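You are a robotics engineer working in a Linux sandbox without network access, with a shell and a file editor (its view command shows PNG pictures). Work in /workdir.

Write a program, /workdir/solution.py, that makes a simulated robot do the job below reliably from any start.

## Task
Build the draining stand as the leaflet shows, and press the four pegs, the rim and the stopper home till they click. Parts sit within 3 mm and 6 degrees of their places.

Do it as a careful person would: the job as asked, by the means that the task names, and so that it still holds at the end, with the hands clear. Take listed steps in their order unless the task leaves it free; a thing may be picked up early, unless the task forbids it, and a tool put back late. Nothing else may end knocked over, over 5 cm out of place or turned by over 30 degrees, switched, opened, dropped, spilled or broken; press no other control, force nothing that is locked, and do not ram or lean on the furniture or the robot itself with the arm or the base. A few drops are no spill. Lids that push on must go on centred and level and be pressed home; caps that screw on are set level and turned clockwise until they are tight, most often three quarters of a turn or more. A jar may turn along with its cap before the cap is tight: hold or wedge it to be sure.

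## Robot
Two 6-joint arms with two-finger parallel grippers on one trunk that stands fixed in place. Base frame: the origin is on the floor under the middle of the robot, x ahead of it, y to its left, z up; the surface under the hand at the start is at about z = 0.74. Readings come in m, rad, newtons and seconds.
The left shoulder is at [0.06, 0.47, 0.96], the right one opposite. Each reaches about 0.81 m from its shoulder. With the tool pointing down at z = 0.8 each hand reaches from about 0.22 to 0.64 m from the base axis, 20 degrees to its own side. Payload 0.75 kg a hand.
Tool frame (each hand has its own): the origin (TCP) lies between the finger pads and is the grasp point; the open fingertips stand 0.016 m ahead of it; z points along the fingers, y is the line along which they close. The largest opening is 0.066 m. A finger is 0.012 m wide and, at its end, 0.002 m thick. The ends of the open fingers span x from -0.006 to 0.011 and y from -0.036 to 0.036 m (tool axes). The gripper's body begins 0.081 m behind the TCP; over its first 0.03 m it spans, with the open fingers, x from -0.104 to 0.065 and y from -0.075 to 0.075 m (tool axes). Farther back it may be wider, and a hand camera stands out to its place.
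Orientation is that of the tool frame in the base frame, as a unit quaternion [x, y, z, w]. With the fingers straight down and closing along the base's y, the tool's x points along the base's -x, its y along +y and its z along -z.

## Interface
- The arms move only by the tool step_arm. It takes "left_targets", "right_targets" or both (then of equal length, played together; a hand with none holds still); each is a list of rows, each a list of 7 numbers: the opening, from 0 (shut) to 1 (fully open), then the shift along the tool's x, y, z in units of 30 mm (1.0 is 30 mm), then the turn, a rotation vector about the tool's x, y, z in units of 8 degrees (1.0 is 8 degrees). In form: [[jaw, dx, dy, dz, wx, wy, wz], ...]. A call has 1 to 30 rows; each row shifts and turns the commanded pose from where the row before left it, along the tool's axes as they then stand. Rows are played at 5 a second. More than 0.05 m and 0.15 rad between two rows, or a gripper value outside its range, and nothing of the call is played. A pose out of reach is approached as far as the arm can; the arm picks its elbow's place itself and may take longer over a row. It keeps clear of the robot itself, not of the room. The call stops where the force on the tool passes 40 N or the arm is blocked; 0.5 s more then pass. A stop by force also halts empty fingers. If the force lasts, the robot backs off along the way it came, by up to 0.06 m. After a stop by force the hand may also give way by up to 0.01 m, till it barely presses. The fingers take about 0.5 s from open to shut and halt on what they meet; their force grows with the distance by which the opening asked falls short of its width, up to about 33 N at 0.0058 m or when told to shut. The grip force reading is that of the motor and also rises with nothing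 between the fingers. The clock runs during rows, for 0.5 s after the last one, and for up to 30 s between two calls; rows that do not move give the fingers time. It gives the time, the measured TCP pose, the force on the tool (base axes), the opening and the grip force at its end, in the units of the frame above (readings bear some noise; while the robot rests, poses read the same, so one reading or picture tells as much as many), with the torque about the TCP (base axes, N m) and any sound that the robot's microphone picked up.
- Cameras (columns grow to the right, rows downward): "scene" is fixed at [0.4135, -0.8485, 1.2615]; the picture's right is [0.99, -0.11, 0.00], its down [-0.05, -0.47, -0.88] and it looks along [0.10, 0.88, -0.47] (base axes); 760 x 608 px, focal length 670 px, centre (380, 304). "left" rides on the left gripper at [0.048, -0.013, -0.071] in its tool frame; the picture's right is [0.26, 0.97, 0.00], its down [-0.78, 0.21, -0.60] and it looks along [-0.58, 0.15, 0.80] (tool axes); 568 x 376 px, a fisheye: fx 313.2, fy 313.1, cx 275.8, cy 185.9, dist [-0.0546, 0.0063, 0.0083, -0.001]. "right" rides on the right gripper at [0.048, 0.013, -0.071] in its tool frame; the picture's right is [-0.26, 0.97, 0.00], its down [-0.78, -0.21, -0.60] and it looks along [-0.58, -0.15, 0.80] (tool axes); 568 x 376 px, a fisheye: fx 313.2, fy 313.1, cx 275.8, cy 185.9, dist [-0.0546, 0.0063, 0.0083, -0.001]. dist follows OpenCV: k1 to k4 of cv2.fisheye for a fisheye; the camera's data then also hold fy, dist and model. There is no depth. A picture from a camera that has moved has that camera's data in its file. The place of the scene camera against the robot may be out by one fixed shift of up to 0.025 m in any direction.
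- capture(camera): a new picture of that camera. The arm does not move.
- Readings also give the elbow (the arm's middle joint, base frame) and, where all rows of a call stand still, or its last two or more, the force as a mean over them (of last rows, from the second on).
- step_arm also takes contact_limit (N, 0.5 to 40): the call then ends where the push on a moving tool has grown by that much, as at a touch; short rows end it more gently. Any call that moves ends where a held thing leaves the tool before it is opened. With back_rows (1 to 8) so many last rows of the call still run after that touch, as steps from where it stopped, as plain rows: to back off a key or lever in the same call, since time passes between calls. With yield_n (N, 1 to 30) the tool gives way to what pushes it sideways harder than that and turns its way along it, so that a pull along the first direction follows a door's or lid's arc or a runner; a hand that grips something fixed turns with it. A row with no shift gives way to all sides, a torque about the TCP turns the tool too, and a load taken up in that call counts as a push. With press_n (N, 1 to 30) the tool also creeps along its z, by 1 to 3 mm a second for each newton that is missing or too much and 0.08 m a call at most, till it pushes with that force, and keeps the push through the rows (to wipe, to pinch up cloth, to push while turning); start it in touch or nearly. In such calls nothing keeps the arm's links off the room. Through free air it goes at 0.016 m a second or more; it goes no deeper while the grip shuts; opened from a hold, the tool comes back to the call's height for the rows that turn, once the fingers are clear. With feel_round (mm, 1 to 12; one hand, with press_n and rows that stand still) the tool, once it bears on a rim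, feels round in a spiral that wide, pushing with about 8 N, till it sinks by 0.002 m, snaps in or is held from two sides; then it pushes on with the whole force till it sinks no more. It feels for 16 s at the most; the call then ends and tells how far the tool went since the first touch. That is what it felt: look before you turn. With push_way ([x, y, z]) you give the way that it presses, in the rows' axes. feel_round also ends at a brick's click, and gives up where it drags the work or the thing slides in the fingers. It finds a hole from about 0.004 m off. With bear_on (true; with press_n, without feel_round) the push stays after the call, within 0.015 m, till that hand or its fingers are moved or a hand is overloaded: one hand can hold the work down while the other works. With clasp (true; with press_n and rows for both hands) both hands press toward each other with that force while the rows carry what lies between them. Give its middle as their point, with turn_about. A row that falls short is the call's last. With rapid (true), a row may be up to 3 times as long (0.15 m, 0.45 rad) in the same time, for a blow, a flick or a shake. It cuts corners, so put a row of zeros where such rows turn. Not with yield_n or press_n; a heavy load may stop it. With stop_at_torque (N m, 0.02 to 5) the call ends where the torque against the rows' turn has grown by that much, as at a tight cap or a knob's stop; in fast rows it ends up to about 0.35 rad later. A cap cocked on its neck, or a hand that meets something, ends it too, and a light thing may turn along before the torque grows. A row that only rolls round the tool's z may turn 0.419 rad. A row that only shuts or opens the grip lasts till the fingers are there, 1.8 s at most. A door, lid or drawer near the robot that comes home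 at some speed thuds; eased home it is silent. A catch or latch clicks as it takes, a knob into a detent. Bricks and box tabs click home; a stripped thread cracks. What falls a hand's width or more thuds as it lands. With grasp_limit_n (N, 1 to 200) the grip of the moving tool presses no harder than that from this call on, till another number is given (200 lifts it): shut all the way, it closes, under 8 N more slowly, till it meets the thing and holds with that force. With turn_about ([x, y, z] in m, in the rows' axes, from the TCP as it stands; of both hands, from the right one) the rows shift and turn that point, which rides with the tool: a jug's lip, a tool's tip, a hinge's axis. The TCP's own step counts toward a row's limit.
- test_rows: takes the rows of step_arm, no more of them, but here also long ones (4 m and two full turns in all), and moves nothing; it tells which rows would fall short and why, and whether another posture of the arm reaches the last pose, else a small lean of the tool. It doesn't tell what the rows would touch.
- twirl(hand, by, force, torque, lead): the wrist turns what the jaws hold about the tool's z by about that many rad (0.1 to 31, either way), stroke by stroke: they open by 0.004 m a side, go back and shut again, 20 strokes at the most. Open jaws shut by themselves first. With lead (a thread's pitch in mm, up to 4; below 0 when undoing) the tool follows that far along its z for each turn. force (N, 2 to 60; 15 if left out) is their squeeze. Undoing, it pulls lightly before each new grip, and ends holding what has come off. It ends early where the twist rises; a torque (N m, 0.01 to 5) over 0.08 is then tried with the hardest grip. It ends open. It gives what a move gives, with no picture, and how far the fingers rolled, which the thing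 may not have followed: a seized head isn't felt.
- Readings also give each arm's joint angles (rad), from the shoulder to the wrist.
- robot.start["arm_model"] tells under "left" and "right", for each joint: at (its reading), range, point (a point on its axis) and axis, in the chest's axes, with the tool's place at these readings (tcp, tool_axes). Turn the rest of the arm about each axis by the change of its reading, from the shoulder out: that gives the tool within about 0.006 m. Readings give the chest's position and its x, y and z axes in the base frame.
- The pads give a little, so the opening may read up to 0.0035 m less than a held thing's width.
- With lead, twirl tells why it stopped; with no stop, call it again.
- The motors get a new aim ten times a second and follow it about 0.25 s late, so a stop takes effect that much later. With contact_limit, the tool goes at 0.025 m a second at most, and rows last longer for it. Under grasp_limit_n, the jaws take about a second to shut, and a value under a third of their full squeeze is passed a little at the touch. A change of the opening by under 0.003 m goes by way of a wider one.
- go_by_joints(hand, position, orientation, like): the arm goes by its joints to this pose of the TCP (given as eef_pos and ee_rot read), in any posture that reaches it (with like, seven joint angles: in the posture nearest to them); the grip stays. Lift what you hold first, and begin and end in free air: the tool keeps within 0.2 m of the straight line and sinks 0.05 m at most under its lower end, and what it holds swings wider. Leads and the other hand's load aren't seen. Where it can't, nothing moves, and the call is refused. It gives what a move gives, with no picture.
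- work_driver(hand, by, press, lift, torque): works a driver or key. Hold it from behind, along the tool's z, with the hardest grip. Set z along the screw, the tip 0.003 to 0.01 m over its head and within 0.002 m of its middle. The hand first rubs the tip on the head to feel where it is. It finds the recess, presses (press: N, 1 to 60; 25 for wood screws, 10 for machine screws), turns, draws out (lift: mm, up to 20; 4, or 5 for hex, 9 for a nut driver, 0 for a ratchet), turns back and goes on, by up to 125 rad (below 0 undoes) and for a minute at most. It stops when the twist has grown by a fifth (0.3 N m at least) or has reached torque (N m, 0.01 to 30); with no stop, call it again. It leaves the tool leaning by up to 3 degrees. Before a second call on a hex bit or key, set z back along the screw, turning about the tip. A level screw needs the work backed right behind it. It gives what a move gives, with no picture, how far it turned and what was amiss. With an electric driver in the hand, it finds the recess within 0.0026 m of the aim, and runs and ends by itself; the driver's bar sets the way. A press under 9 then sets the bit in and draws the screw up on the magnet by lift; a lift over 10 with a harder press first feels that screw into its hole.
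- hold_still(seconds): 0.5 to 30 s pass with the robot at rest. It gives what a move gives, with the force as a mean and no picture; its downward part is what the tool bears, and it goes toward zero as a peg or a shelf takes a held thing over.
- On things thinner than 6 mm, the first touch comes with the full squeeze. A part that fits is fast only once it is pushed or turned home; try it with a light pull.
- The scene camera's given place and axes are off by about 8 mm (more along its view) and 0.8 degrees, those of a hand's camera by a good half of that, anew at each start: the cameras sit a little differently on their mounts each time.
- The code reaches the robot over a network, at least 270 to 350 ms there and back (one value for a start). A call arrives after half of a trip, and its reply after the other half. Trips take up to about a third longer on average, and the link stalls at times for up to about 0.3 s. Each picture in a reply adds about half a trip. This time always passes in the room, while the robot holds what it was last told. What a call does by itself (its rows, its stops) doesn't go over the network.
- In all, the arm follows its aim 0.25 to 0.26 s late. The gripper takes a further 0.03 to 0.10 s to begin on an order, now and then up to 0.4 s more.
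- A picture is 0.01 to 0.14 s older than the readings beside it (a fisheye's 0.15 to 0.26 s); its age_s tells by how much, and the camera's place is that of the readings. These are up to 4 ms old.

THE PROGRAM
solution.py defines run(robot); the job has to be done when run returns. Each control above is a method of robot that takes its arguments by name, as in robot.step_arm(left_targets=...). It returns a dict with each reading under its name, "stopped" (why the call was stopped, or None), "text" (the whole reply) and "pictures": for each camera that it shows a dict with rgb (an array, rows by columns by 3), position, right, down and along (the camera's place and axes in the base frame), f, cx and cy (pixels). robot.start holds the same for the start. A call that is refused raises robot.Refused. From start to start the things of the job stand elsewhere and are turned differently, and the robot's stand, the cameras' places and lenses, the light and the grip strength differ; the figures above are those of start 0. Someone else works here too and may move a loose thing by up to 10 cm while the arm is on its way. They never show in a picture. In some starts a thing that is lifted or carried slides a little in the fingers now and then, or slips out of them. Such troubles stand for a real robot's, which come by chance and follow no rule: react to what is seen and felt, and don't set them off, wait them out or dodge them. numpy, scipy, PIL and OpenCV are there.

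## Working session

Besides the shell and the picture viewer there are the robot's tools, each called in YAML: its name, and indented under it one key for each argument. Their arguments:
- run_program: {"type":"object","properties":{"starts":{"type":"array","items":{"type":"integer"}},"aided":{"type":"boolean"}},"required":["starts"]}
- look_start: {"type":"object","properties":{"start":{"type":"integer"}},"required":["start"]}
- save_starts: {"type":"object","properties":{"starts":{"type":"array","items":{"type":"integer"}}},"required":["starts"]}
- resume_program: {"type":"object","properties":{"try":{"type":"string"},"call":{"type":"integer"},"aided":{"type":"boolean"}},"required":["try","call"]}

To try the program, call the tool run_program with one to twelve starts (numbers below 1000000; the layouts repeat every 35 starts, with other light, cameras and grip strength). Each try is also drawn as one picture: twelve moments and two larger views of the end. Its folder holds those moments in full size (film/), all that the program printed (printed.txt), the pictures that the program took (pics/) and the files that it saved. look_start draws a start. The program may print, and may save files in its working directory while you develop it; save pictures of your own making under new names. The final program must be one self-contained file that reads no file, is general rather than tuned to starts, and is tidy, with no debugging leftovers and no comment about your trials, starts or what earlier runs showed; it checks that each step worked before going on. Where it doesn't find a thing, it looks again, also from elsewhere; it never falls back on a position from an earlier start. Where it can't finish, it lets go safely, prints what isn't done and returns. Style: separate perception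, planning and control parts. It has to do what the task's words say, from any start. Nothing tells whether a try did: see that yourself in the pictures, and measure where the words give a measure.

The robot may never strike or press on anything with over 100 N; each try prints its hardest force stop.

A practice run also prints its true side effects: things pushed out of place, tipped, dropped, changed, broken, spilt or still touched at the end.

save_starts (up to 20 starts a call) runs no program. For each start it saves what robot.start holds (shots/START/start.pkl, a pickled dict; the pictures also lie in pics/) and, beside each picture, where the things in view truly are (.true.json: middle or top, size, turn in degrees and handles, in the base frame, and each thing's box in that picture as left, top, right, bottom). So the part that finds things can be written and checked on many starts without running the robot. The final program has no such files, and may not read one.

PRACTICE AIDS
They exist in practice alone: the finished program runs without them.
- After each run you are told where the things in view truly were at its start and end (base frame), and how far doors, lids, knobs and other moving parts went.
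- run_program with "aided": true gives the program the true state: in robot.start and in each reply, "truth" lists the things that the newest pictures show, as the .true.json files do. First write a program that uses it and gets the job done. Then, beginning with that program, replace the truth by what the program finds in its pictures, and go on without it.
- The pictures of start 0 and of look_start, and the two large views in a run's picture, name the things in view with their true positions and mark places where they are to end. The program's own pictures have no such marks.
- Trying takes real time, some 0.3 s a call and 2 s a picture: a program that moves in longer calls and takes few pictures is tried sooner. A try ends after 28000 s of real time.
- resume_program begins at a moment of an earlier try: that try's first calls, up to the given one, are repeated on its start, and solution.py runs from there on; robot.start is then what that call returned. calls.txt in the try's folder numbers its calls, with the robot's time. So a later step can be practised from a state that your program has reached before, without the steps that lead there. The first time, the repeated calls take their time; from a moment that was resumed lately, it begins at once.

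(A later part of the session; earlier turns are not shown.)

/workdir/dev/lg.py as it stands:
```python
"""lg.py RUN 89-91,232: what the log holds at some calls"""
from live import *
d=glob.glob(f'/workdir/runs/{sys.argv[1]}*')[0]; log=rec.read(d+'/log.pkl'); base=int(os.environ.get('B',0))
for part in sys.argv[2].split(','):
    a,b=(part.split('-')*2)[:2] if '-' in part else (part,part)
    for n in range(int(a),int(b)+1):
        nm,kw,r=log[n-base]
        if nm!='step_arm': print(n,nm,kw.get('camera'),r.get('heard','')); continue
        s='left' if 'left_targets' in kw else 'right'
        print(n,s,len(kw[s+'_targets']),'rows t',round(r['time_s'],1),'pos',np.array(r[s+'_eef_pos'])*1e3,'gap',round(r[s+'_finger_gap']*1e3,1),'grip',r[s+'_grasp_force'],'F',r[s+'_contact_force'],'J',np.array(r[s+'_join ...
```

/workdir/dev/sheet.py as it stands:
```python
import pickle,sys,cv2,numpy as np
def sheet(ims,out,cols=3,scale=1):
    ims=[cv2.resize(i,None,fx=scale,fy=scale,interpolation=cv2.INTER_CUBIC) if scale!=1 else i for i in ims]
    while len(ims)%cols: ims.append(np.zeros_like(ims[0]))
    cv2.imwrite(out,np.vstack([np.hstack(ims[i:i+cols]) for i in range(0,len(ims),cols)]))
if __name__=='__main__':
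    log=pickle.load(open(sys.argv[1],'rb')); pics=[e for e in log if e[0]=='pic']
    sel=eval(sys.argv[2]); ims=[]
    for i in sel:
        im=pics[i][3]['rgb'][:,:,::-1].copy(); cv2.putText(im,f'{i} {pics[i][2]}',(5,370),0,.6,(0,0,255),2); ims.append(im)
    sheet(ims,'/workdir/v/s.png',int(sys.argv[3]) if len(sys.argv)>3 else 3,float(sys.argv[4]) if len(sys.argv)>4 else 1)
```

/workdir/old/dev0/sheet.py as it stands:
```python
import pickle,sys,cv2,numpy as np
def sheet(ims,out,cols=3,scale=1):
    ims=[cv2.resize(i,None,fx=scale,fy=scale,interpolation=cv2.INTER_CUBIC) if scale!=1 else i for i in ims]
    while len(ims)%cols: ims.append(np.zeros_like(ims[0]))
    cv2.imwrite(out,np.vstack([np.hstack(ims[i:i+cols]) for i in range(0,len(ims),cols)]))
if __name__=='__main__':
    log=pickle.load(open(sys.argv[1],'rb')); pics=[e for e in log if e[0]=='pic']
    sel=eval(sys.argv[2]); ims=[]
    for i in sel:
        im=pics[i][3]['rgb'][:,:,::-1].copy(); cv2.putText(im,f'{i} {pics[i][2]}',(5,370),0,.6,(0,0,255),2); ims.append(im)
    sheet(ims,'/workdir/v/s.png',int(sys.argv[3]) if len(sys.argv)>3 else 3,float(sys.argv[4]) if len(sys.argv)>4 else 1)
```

```bash
cd /workdir/dev; ls ../runs/013_start77/ov | awk -F. '$1>"0316" && $1<"0365"' | tr '\n' ' '; ls ../runs/013_start64/ov | awk -F. '$1>"0128" && $1<"0146"' | tr '\n' ' '; python lg.py 013_start64 130-134,138-144 | cut -c1-200; cat ovs.py; python - <<'E'
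import cv2,numpy as np,glob
f=[glob.glob(f'/workdir/runs/013_start77/ov/{n:04d}*')[0] for n in (319,324,333,339,344,345)]
ims=[cv2.imread(x) for x in f]
cv2.imwrite('/workdir/v/s.png',np.vstack([np.hstack(ims[i:i+2]) for i in (0,2,4)]))
E
```

```text
0316r.jpg 0317l.jpg 0319r.jpg 0324r.jpg 0326r.jpg 0331r.jpg 0333r.jpg 0339r.jpg 0344r.jpg 0345l.jpg 0362r.jpg 0363l.jpg 0128l.jpg 0129r.jpg 0132l.jpg 0137l.jpg 0142l.jpg 130 left 30 rows t 337.7 pos [516.5 332.6 893.1] gap 24.9 grip 0.0 F [15.0, -0.9, -4.3] J [0.02 0.59 1.44 0.71 1.35 0.83]  
131 left 12 rows t 340.9 pos [515.7 390.2 862.7] gap 24.9 grip 0.0 F [1.0, -0.1, 0.0] J [-0.14  0.63  1.54  0.83  1.32  1.  ]  
132 capture left 
133 left 7 rows t 343.9 pos [517.4 392.2 847.4] gap 23.2 grip 0.1 F [-14.6, 5.4, 18.2] J [-0.15  0.67  1.54  0.85  1.3   0.93]  
134 left 7 rows t 345.9 pos [517.3 393.1 846.9] gap 25.2 grip 0.2 F [-4.2, 1.7, 3.9] J [-0.15  0.67  1.54  0.86  1.31  0.9 ]  stopped in row 6 (left hand): the force on the tool passed its limit at 40
138 left 7 rows t 355.9 pos [520.1 392.5 847. ] gap 23.0 grip 0.1 F [-15.2, 4.3, 18.0] J [-0.15  0.68  1.52  0.84  1.31  0.94]  
139 left 7 rows t 358.1 pos [518.8 389.8 819.5] gap 25.0 grip 0.1 F [2.5, 0.3, -0.5] J [-0.14  0.73  1.52  0.85  1.28  0.93]  
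140 left 2 rows t 359.6 pos [518.  389.6 819.4] gap 8.2 grip 32.7 F [5.3, 0.5, 0.0] J [-0.14  0.73  1.52  0.85  1.28  0.93]  
141 left 7 rows t 361.9 pos [515.7 390.5 849.1] gap 7.4 grip 33.0 F [7.3, 1.2, -5.4] J [-0.14  0.67  1.52  0.82  1.32  1.  ]  
142 capture left 
143 left 26 rows t 366.8 pos [519.7 117.  958.2] gap 0.0 grip 26.0 F [3.7, -1.6, 2.6] J [0.4  0.62 1.24 0.93 1.14 1.55]  stopped in row 16 (left hand): the held thing left the tool; the commanded pose
144 left 4 rows t 368.5 pos [528.6 124.7 960.6] gap 8.1 grip 0.0 F [11.9, -4.6, -1.1] J [0.38 0.61 1.24 0.95 1.12 1.54] thud 
import sys,glob,cv2
from sheet import sheet
d=glob.glob(f'/workdir/runs/{sys.argv[1]}*')[0]; ims=[]
for a in sys.argv[2].split(','):
    lo,hi=(a.split('-')+[a])[:2] if '-' in a else (a,a)
    for f in sorted(glob.glob(d+'/ov/*.jpg')):
        if int(lo)<=int(f.split('/')[-1][:4])<=int(hi): ims.append(cv2.imread(f))
sheet(ims,'/workdir/v/s.png',int(sys.argv[3]) if len(sys.argv)>3 else 2,float(sys.argv[4]) if len(sys.argv)>4 else 1); print(len(ims))
```

View /workdir/v/s.png

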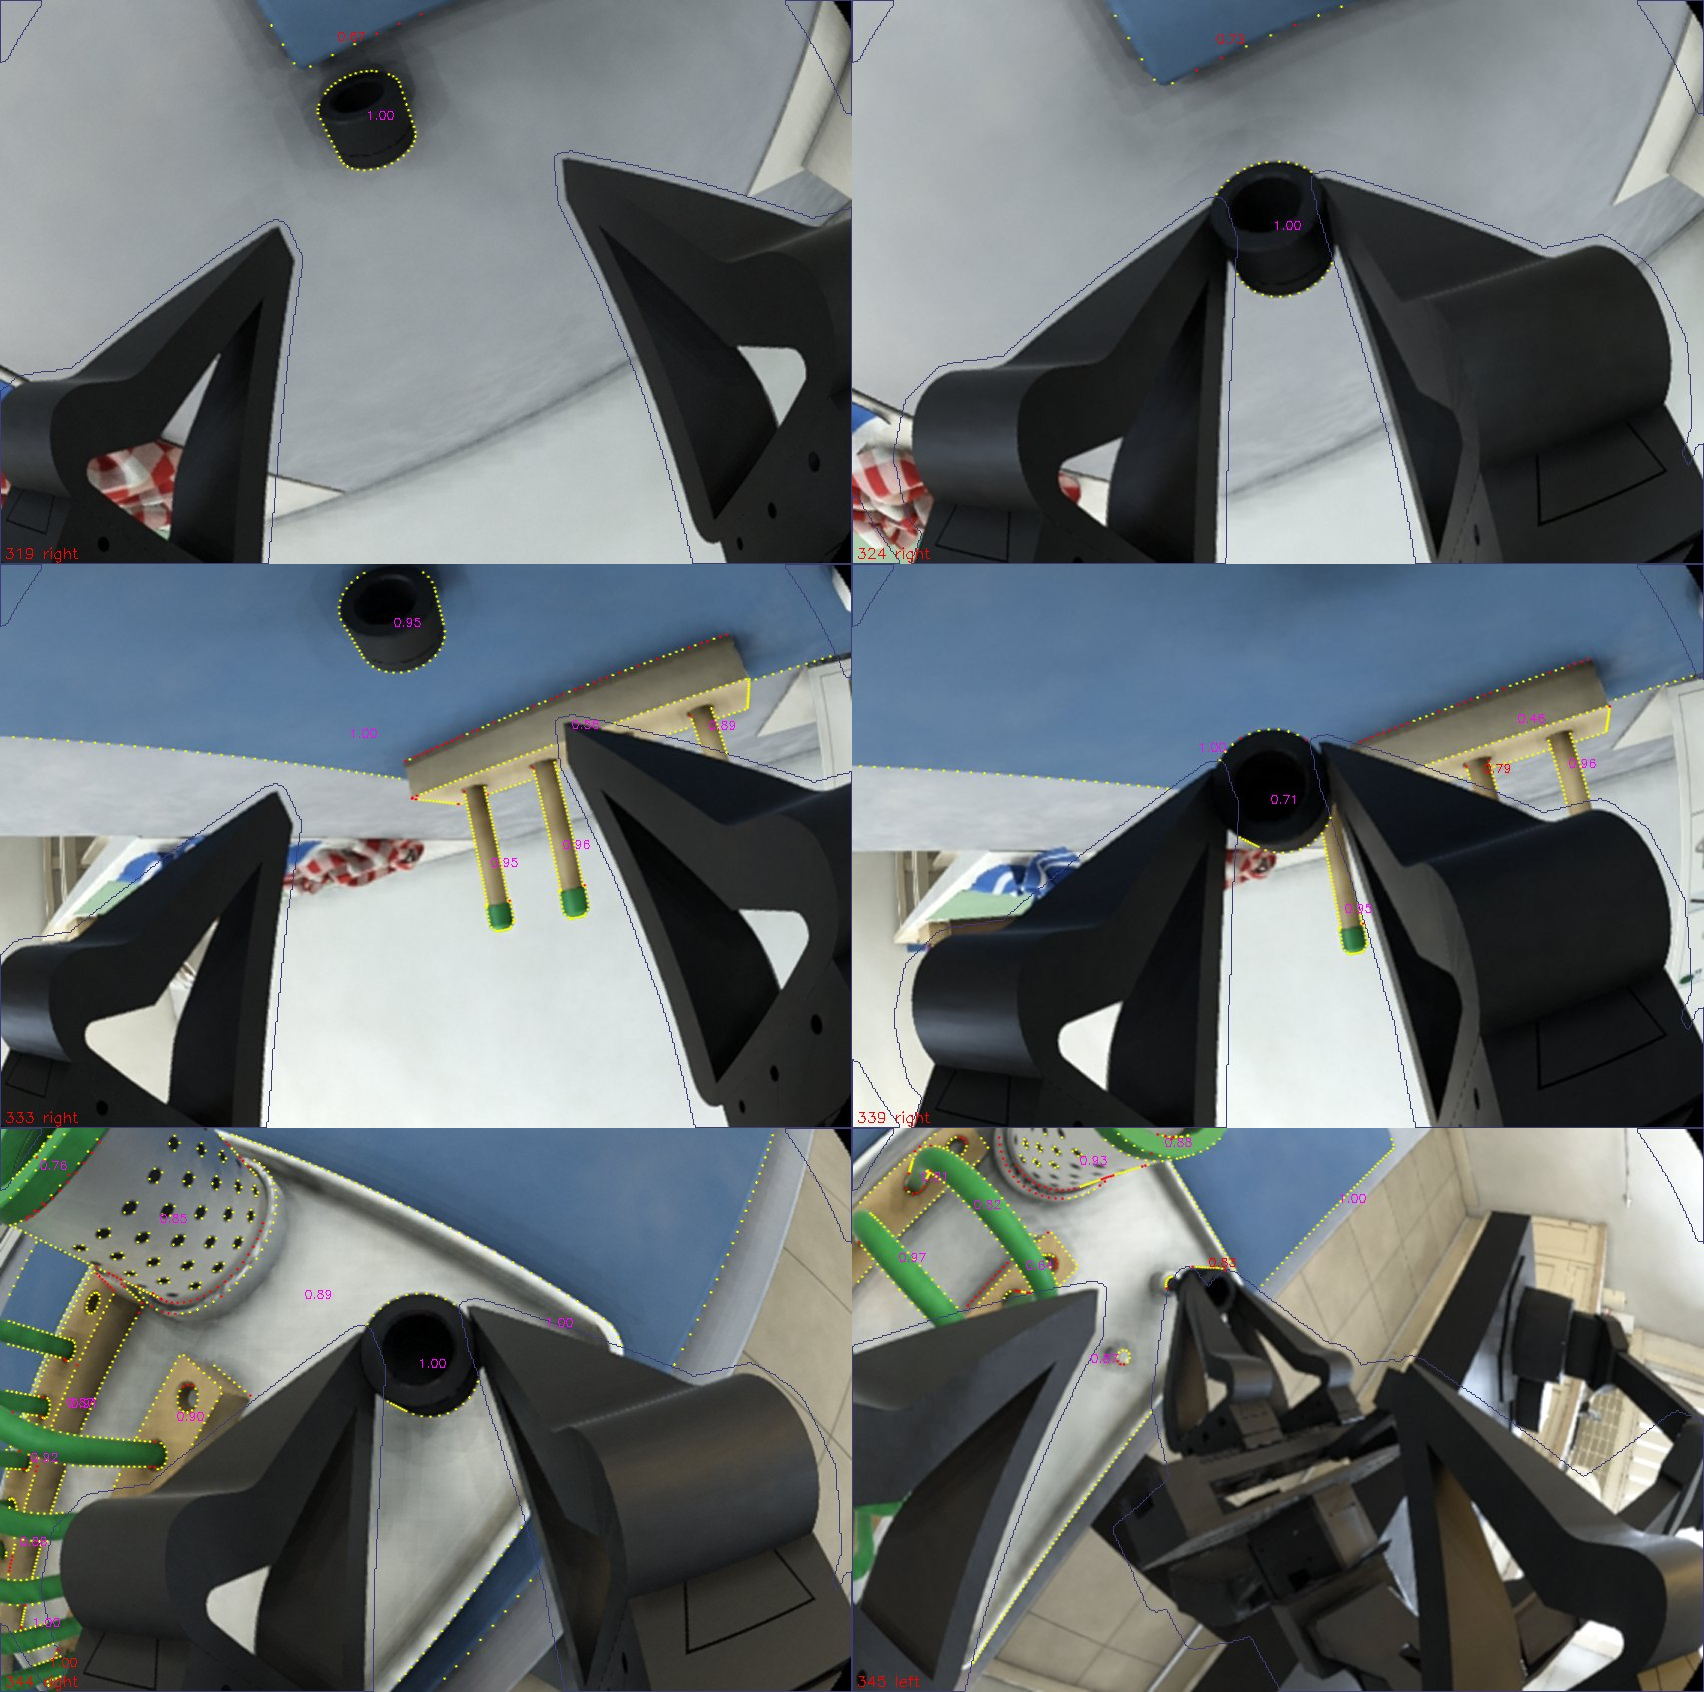

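```bash
cd /workdir/dev; python ovs.py 013_start64 132,137,142 3 0.7; cat ../src/e_fitting.py ../src/d_camera.py
```

```text
3
from d_camera import *  # DEV
# ======================================================================================
# Perception, part 2: laying a shape over a picture until its edges fit.
# ======================================================================================

EDGE_NOISE = 0.7            # px, of one edge sample
OUTLINE_BIAS = 0.25         # px by which blur may swell or shrink a whole outline


def shown_edges(picture, shape, place, others):
    """The edges of a thing that a picture should show, and their share of all that face the camera."""
    eye = picture.pose[:3, 3]
    edges = shape.edges(carry(inverse(place), eye))
    points = carry(place, edges.point)
    keep = picture.open_at(picture.project(points))
    drawn_in = points + 3 * MM * unit(eye - points)
    for other, other_place in others:
        if keep.any():
            back = inverse(other_place)
            margin = -1 * MM if other is MAT.shape else 0.7 * MM
            keep[keep] = ~other.hides(carry(back, eye), carry(back, drawn_in[keep]), margin)
    return edges[keep], edges.weight[keep].sum() / max(edges.weight.sum(), 1e-9)


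class Overlay:
    """Edges as they show in a picture, and how they move there with a step of their thing."""

    def __init__(self, picture, edges, place):
        self.edges = edges
        points = carry(place, edges.point)
        self.pixels = picture.project(points)
        shift = np.stack([(picture.project(points + 1e-5 * axis) - self.pixels) / 1e-5 for axis in np.eye(3)], axis=2)
        self.motion = np.concatenate([shift, np.cross((points - place[:3, 3])[:, None], shift)], axis=2)
        normals = unit(np.einsum("nij,nj->ni", shift, edges.tangent @ place[:3, :3].T))[:, ::-1] * (1, -1)
        inward = np.einsum("nij,nj->ni", shift, edges.inward @ place[:3, :3].T)
        self.normals = np.where((np.sum(normals * inward, axis=1) > 0)[:, None], -normals, normals)
        self.slope = np.einsum("ni,nij->nj", self.normals, self.motion)

    def doubt(self, covariance):
        """By how many pixels the edges may be off."""
        return float(np.sqrt(np.mean(np.sum(self.slope @ covariance * self.slope, axis=1))))


@dataclass
class Fit:
    """Where a thing fits a picture best, what that tells about its pose, and how well it fits."""
    pose: np.ndarray
    information: np.ndarray
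    pull: np.ndarray            # the gradient that the edges still have against the prior
    share: float                # the share of the thing's edges that show
    shown: float                # the number of edge samples that show
    found: float                # the number of those that were found in their places
    surprise: float             # the distance from the prior, in standard deviations
    overlay: Overlay  # DEV
    hits: np.ndarray  # DEV

    @property
    def agreement(self):
        return self.found / self.shown


def merit(fit):
    return fit.found * fit.agreement if fit else 0.0


class Blobs:
    """A picture's colour maps, blurred to several scales, for finding a thing from far off."""

    def __init__(self, picture, maps=None):
        self.picture, self.maps, self.blurred = picture, dict(maps or {}), {}

    def map(self, colour, scale):
        picture = self.picture
        if colour not in self.maps:
            self.maps[colour] = spot_map(picture, picture.spots) if colour == STEEL else picture.colours[colour]
        if (colour, scale) not in self.blurred:
            known = (picture.blocked == 0).astype(np.float32)
            size = (2 * int(scale * 1.2) + 1,) * 2
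            total, count = (cv2.blur(cv2.blur(m, size), size) for m in (self.maps[colour] * known, known))
            self.blurred[colour, scale] = total / np.maximum(count, 0.05)
        return self.blurred[colour, scale]

    def scores(self, overlay, steps, scale):
        """How well the outlines fit the colours after each of many steps."""
        edges = overlay.edges
        pixels = overlay.pixels + (steps @ overlay.motion.reshape(-1, 6).T).reshape(len(steps), -1, 2)
        usable = self.picture.open_at(pixels.reshape(-1, 2)).reshape(pixels.shape[:2])
        response = np.zeros(pixels.shape[:2])
        for colour in np.unique(edges.colour):
            mine = edges.colour == colour
            image, across = self.map(colour, scale), overlay.normals[mine] * (scale + 1.5)
            if colour == STEEL:
                response[:, mine] = sample(image, pixels[:, mine])
            else:
                response[:, mine] = sample(image, pixels[:, mine] - across) - sample(image, pixels[:, mine] + across)
        return np.mean(response * usable, axis=1)


def spot_map(picture, spots):
    image = np.zeros((picture.height, picture.width), np.float32)
    for spot in spots.astype(int):
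        cv2.circle(image, tuple(map(int, spot)), 3, 1.0, -1)
    return image


def coarse_overlay(picture, shape, place, others):
    edges, _ = shown_edges(picture, shape, place, others)
    edges = edges[(edges.kind == OUTLINE) | (edges.kind == SPOT)]
    return Overlay(picture, edges[::len(edges) // 130 + 1], place) if len(edges) >= 8 else None


def search(blobs, shape, place, covariance, others):
    """The pose within the prior at which a thing's outline fits the colours best, by annealed sampling."""
    random = np.random.default_rng(0)
    stiffness, spread, best = np.linalg.inv(covariance), covariance, place
    for _ in range(7):
        overlay = coarse_overlay(blobs.picture, shape, best, others)
        if overlay is None:
            break
        doubt = overlay.doubt(spread)
        scale = 8 if doubt > 14 else 4 if doubt > 6 else 2 if doubt > 2.5 else 1
        steps = random.standard_normal((500, 6)) @ np.linalg.cholesky(spread).T
        steps[0] = 0
        offsets = steps + difference(best, place)
        scores = blobs.scores(overlay, steps, scale)
        scores -= 0.006 * max(scores.max(), 0.05) * np.sum(offsets @ stiffness * offsets, axis=1)
        elite = steps[np.argsort(-scores)[:30]]
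        best = nudged(best, elite[:5].mean(axis=0))
        spread = 0.8 * np.cov(elite.T) + 0.1 * spread
        if doubt < 1.5:
            break
    return best


def refine(picture, shape, start, place, covariance, others, reaches):
    """Pulls a thing from a starting pose onto the nearest edges; place and covariance are its prior."""
    stiffness = np.zeros((7, 7))
    stiffness[:6, :6], stiffness[6, 6] = np.linalg.inv(covariance), OUTLINE_BIAS ** -2
    best = start
    for k, reach in enumerate(reaches):
        if k == 0 or k == len(reaches) - 1 or reaches[k - 1] > 4:
            edges, share = shown_edges(picture, shape, best, others)
            if len(edges) < 8:
                return None
        overlay = Overlay(picture, edges, best)
        offset, strength = picture.find_edges(overlay.pixels, overlay.normals, edges, reach)
        slope = np.c_[overlay.slope, edges.kind == OUTLINE]
        step, prior = np.zeros(7), np.r_[difference(best, place), 0]
        for width in np.maximum(np.array([1, 0.6, 0.4, 0.3]) * reach, 0.9):
            weight = strength * edges.weight / (1 + ((offset - slope @ step) / width) ** 2) ** 2 / max(EDGE_NOISE, reach / 4) ** 2
            information = slope.T @ (slope * weight[:, None])
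            step = np.linalg.solve(information + stiffness, slope.T @ (weight * offset) - stiffness @ prior)
        best = nudged(best, step[:6])
    hits = edges.weight * ramp(strength, 0.1, 0.5) * (np.abs(offset - slope @ step) < 1.1)
    information = information[:6, :6] - np.outer(information[6, :6], information[6, :6]) / (information[6, 6] + stiffness[6, 6])
    moved = difference(best, place)
    pull = stiffness[:6, :6] @ moved
    return Fit(best, information, pull, share, edges.weight.sum(), hits.sum(), float(np.sqrt(moved @ pull)), overlay, hits)  # DEV
    return Fit(best, information, pull, share, edges.weight.sum(), hits.sum(), float(np.sqrt(moved @ pull)))


def align(picture, shape, place, covariance, others=(), blobs=None):
    """The best fit of a thing in a picture, given its prior; None if too little of it shows."""
    edges, _ = shown_edges(picture, shape, place, others)
    if len(edges) < 8:
        return None
    doubt = Overlay(picture, edges, place).doubt(covariance)
    if doubt < 1.0:
        return refine(picture, shape, place, place, covariance, others, (3, 2))
    fits = [refine(picture, shape, place, place, covariance, others, (8, 5, 3, 2) if doubt > 2 else (5, 3, 2))]
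    if doubt > 3 and (doubt > 6 or fits[0] is None or fits[0].agreement < 0.7):
        start = search(blobs or Blobs(picture), shape, place, covariance, others)
        fits.append(refine(picture, shape, start, place, covariance, others, (3, 3, 2, 2) if shape is SLEEVE.shape else (7, 4, 3, 2)))
    return max(fits, key=merit)
from c_parts import *  # DEV
# ======================================================================================
# Perception, part 1: pictures, colours and edges.
# ======================================================================================


class Picture:
    """One picture of a hand's fisheye camera, with its colour maps and the place of the camera."""

    def __init__(self, data, cast=(0, 0)):
        self.data = data
        self.rgb = np.asarray(data["rgb"])
        self.focal = np.array([data["f"], data.get("fy", data["f"])])
        self.centre = np.array([data["cx"], data["cy"]]) - 0.5
        self.dist = np.array(data["dist"])
        axes = np.array([data["right"], data["down"], data["along"]]).T
        self.told = pose(data["position"], Rotation.from_matrix(axes).as_matrix())
        self.pose = self.told
        self.height, self.width = self.rgb.shape[:2]
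        self.smooth = cv2.GaussianBlur(self.rgb.astype(np.float32), (0, 0), 0.7)
        self.blocked = np.zeros((self.height, self.width), np.uint8)
        self.colours = self.classify(cast)

    def tints(self):
        """By how much each pixel is more red and more blue than it is green."""
        logs = np.log(cv2.GaussianBlur(self.smooth, (0, 0), 0.8) + 6)
        return logs[..., ::2] - logs[..., 1:2]

    def classify(self, cast):
        """How well each pixel fits each colour, from 0 to 1, given the camera's colour cast."""
        red, blue = np.moveaxis(self.tints() - np.float32(cast), -1, 0)
        warm = red - blue
        bright = np.maximum(np.maximum(self.smooth[..., 0], self.smooth[..., 1]), self.smooth[..., 2])
        return {
            GREEN: ramp(-np.maximum(red, blue), 0.14, 0.32),
            WOOD: ramp(warm, 0.13, 0.29) * ramp(red, -0.10, 0.0) * ramp(red, 0.40, 0.26),
            BROWN: ramp(red, 0.17, 0.28) * ramp(red, 0.7, 0.55),
            WHITE: ramp(np.abs(warm), 0.38, 0.24) * ramp(np.abs(red + blue), 0.45, 0.3) * ramp(bright, 70, 120),
            BLACK: ramp(bright, 72, 44) * ramp(np.abs(warm), 0.42, 0.24) * ramp(red + blue, -0.5, -0.3),
            BLUE: ramp(-warm, 0.16, 0.30) * ramp(-warm, 0.78, 0.64),
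            STEEL: ramp(warm, 0.42, 0.28) * ramp(red + blue, -0.45, -0.3),
        }

    @cached_property
    def spots(self):
        """The middles of small dark spots that lie in groups on a grey or bluish ground."""
        shade = np.log(self.smooth[..., 2] + 12)
        lines = (np.ones((1, 11)), np.ones((11, 1)), np.eye(9), np.eye(9)[::-1])
        dips = [cv2.morphologyEx(shade, cv2.MORPH_CLOSE, line.astype(np.uint8)) - shade for line in lines]
        least, most = (cv2.GaussianBlur(pick(dips, axis=0), (0, 0), 0.8) for pick in (np.min, np.max))
        ground = cv2.blur(self.colours[STEEL], (11, 11))
        peaks = (least > 0.06) & (least > 0.35 * most) & (least >= cv2.dilate(least, np.ones((5, 5))))
        rows, columns = np.nonzero(peaks & (ground > 0.9) & (self.blocked == 0))
        spots = np.c_[columns, rows].astype(float)
        if len(spots) < 6:
            return spots[:0]
        groups = spots[np.argsort(np.linalg.norm(spots[:, None] - spots, axis=2), axis=1)[:, :6]]
        long, wide = np.linalg.svd(groups - groups.mean(axis=1, keepdims=True), compute_uv=False).T
        return spots[(wide > 0.3 * long) & (long < 70)]

    def pixels(self, points):
        """Where points, given in the camera's frame, show."""
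        off = np.maximum(np.hypot(points[:, 0], points[:, 1]), 1e-12)
        angle = np.arctan2(off, points[:, 2])
        return points[:, :2] * (self.bend(angle) / off)[:, None] * self.focal + self.centre

    def bend(self, angle):
        square = np.minimum(angle, 1.4) ** 2
        k = self.dist
        return angle * (1 + square * (k[0] + square * (k[1] + square * (k[2] + square * k[3]))))

    def project(self, points):
        return self.pixels(carry(inverse(self.pose), np.atleast_2d(points)))

    def sights(self, pixels):
        """The lines of sight of pixels, in the base frame."""
        flat = (np.atleast_2d(pixels) - self.centre) / self.focal
        off = np.maximum(np.linalg.norm(flat, axis=1), 1e-9)
        table = np.linspace(0, 1.4, 400)
        angle = np.interp(off, self.bend(table), table)
        return np.c_[flat * (np.sin(angle) / off)[:, None], np.cos(angle)] @ self.pose[:3, :3].T

    def on_level(self, pixels, z):
        """Where the lines of sight of pixels meet the level plane at height z."""
        ways = self.sights(pixels)
        return self.pose[:3, 3] + ways * ((z - self.pose[2, 3]) / np.minimum(ways[:, 2], -1e-3))[:, None]

    def block_out(self, hulls):
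        """Marks the pixels behind convex pieces, given by their corners, and those outside the lens's circle."""
        mask = np.zeros_like(self.blocked)
        between = np.linspace(0, 1, 8, endpoint=False)[None, :, None]
        for hull in hulls:
            points = carry(inverse(self.pose), hull)
            if points[:, 2].max() > 0.005:
                points[:, 2] = np.maximum(points[:, 2], 0.002)
                order = cv2.convexHull((points[:, :2] / points[:, 2:]).astype(np.float32), returnPoints=False)[:, 0]
                ways = unit(points[order])
                line = (ways[:, None] * (1 - between) + np.roll(ways, -1, axis=0)[:, None] * between).reshape(-1, 3)
                cv2.fillPoly(mask, [np.rint(self.pixels(line)).astype(np.int32)], 1)
        rows, columns = np.ogrid[:self.height, :self.width]
        mask[np.hypot(columns - self.centre[0], rows - self.centre[1]) > 1.0 * self.focal[0]] = 1
        self.blocked = cv2.dilate(mask, cv2.getStructuringElement(cv2.MORPH_ELLIPSE, (11, 11)))

    def open_at(self, pixels, border=4):
        """Which pixels lie in the picture and not behind the robot."""
        column, row = np.rint(np.clip(pixels, -1, 1e4)).astype(int).T
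        inside = (column >= border) & (column < self.width - border) & (row >= border) & (row < self.height - border)
        inside[inside] = self.blocked[row[inside], column[inside]] == 0
        return inside

    def find_edges(self, pixels, normals, edges, reach):
        """Along each normal, the offset (px) of the best edge of the right kind, and its strength."""
        stride = 0.5 if reach <= 6 else 1.0
        side, half = int(2.5 / stride), int(1 / stride)
        offsets = np.arange(-int(reach / stride) - side - 1, int(reach / stride) + side + 2) * stride
        places = pixels[:, None] + offsets[None, :, None] * normals[:, None]
        along = normals[:, None, ::-1] * (1, -1) * np.where(edges.kind == SPOT, 0.3, 1.0)[:, None, None]
        rgb = sum(sample(self.smooth, places + k * along) for k in (-1, 0, 1)) / 3
        own = np.zeros(places.shape[:2], np.float32)
        for colour in np.unique(edges.colour):
            own[edges.colour == colour] = sample(self.colours[colour], places[edges.colour == colour])

        def at(values, shift):
            return values[:, side + shift:len(offsets) - side + shift]

        fall = at(rgb, -half) - at(rgb, half)
        level = 25 + 0.5 * (at(rgb, -half) + at(rgb, half)).max(axis=2)
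        by_colour = ((edges.kind == OUTLINE) & (edges.colour != WHITE) & (edges.colour != BLACK))[:, None]
        dark = ((edges.kind == OUTLINE) & (edges.colour == BLACK))[:, None]
        steep = np.where(by_colour | (edges.kind == SEAM)[:, None], np.linalg.norm(fall, axis=2),
                         np.maximum(fall.mean(axis=2) * np.where(dark, -1.7, 1.7), 0))
        parting = np.maximum(ramp(at(own, -side) - at(own, side), 0.1, 0.6), 0.4 * ramp(steep / level, 0.2, 0.4))
        gate = at(own, -side) * np.where(by_colour, parting, 1)
        peak = (steep[:, 1:-1] >= steep[:, :-2]) & (steep[:, 1:-1] > steep[:, 2:])
        contrast = (steep / level)[:, 1:-1]
        strength = peak * gate[:, 1:-1] * ramp(contrast, 0.04, 0.18)
        centres = offsets[side + 1:-side - 1]
        best = np.argmax(strength * (0.4 + np.minimum(contrast, 0.8)) / (1 + (centres / reach) ** 2), axis=1)
        rows = np.arange(len(pixels))
        a, b, c = (steep[rows, best + k] for k in range(3))
        found = centres[best] + stride * 0.5 * (a - c) / np.minimum(a - 2 * b + c, -1e-6) * peak[rows, best]
        return found, strength[rows, best] * self.open_at(pixels + found[:, None] * normals, 2)


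def sample(image, pixels):
    """The values of an image at a table of pixels."""
    return cv2.remap(image, pixels.astype(np.float32), None, cv2.INTER_LINEAR, borderMode=cv2.BORDER_REPLICATE)
```

View /workdir/v/s.png

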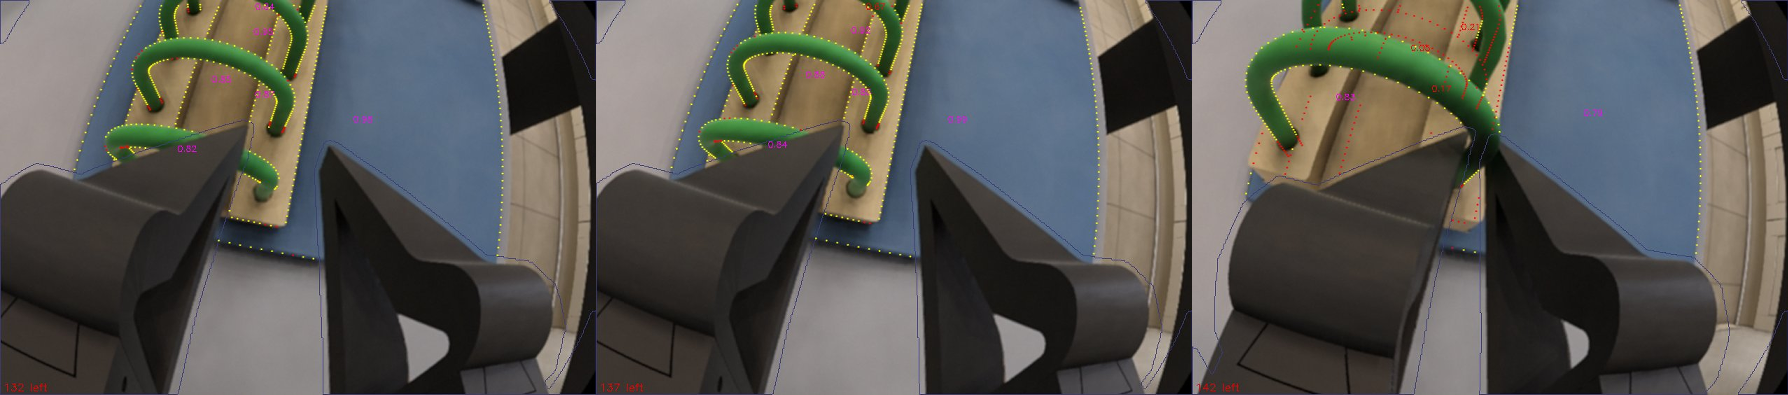

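```bash
cd /workdir; ls; wc -l src/*; ls runs 2>/dev/null | tail -30; ls dev
```

```text
dev
leaf.py
mk.py
mont.py
old
pics
runs
shots
solution.py
src
start0
tr.py
v
      0 src/__pycache__
    115 src/a_geometry.py
    282 src/b_shapes.py
    230 src/c_parts.py
    147 src/d_camera.py
    174 src/e_fitting.py
     68 src/f_kinematics.py
    415 src/g_scene.py
    250 src/h_finding.py
    215 src/i_planning.py
    357 src/j_grasping.py
    216 src/k_control.py
    521 src/l_job.py
   2990 total
002_start1
004_start0
005_start8
006_start15
006_start8
007_start15
008_start0
008_start3
009_start0
009_start15
009_start17
009_start20
009_start21
009_start24
009_start28
009_start29
009_start33
009_start34
009_start6
009_start7
010_start8
011_start8
012_start70
012_start77
012_start78
012_start99
013_start52
013_start64
013_start69
013_start77
G.pkl
__pycache__
a1.py
a2.py
a3.py
a4.py
a5.py
ba.py
cams.pkl
cams15.pkl
col.py
col2.py
col3.py
cp.py
e1.py
ed.py
k1.py
k2.py
k3.py
lg.py
lib0.py
live.py
m15.pkl
ovs.py
p1.py
p2.py
par.sh
plot.py
poses5.pkl
q1.py
q2.py
q3.py
q4.py
q5.py
q6.py
q7.py
q8.py
q9.py
rec.py
sheet.py
shp.py
t1.py
t2.py
t3.py
t4.py
t5.py
t6.py
t7.py
v1.py
vis.pywc: src/__pycache__: Is a directory
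```

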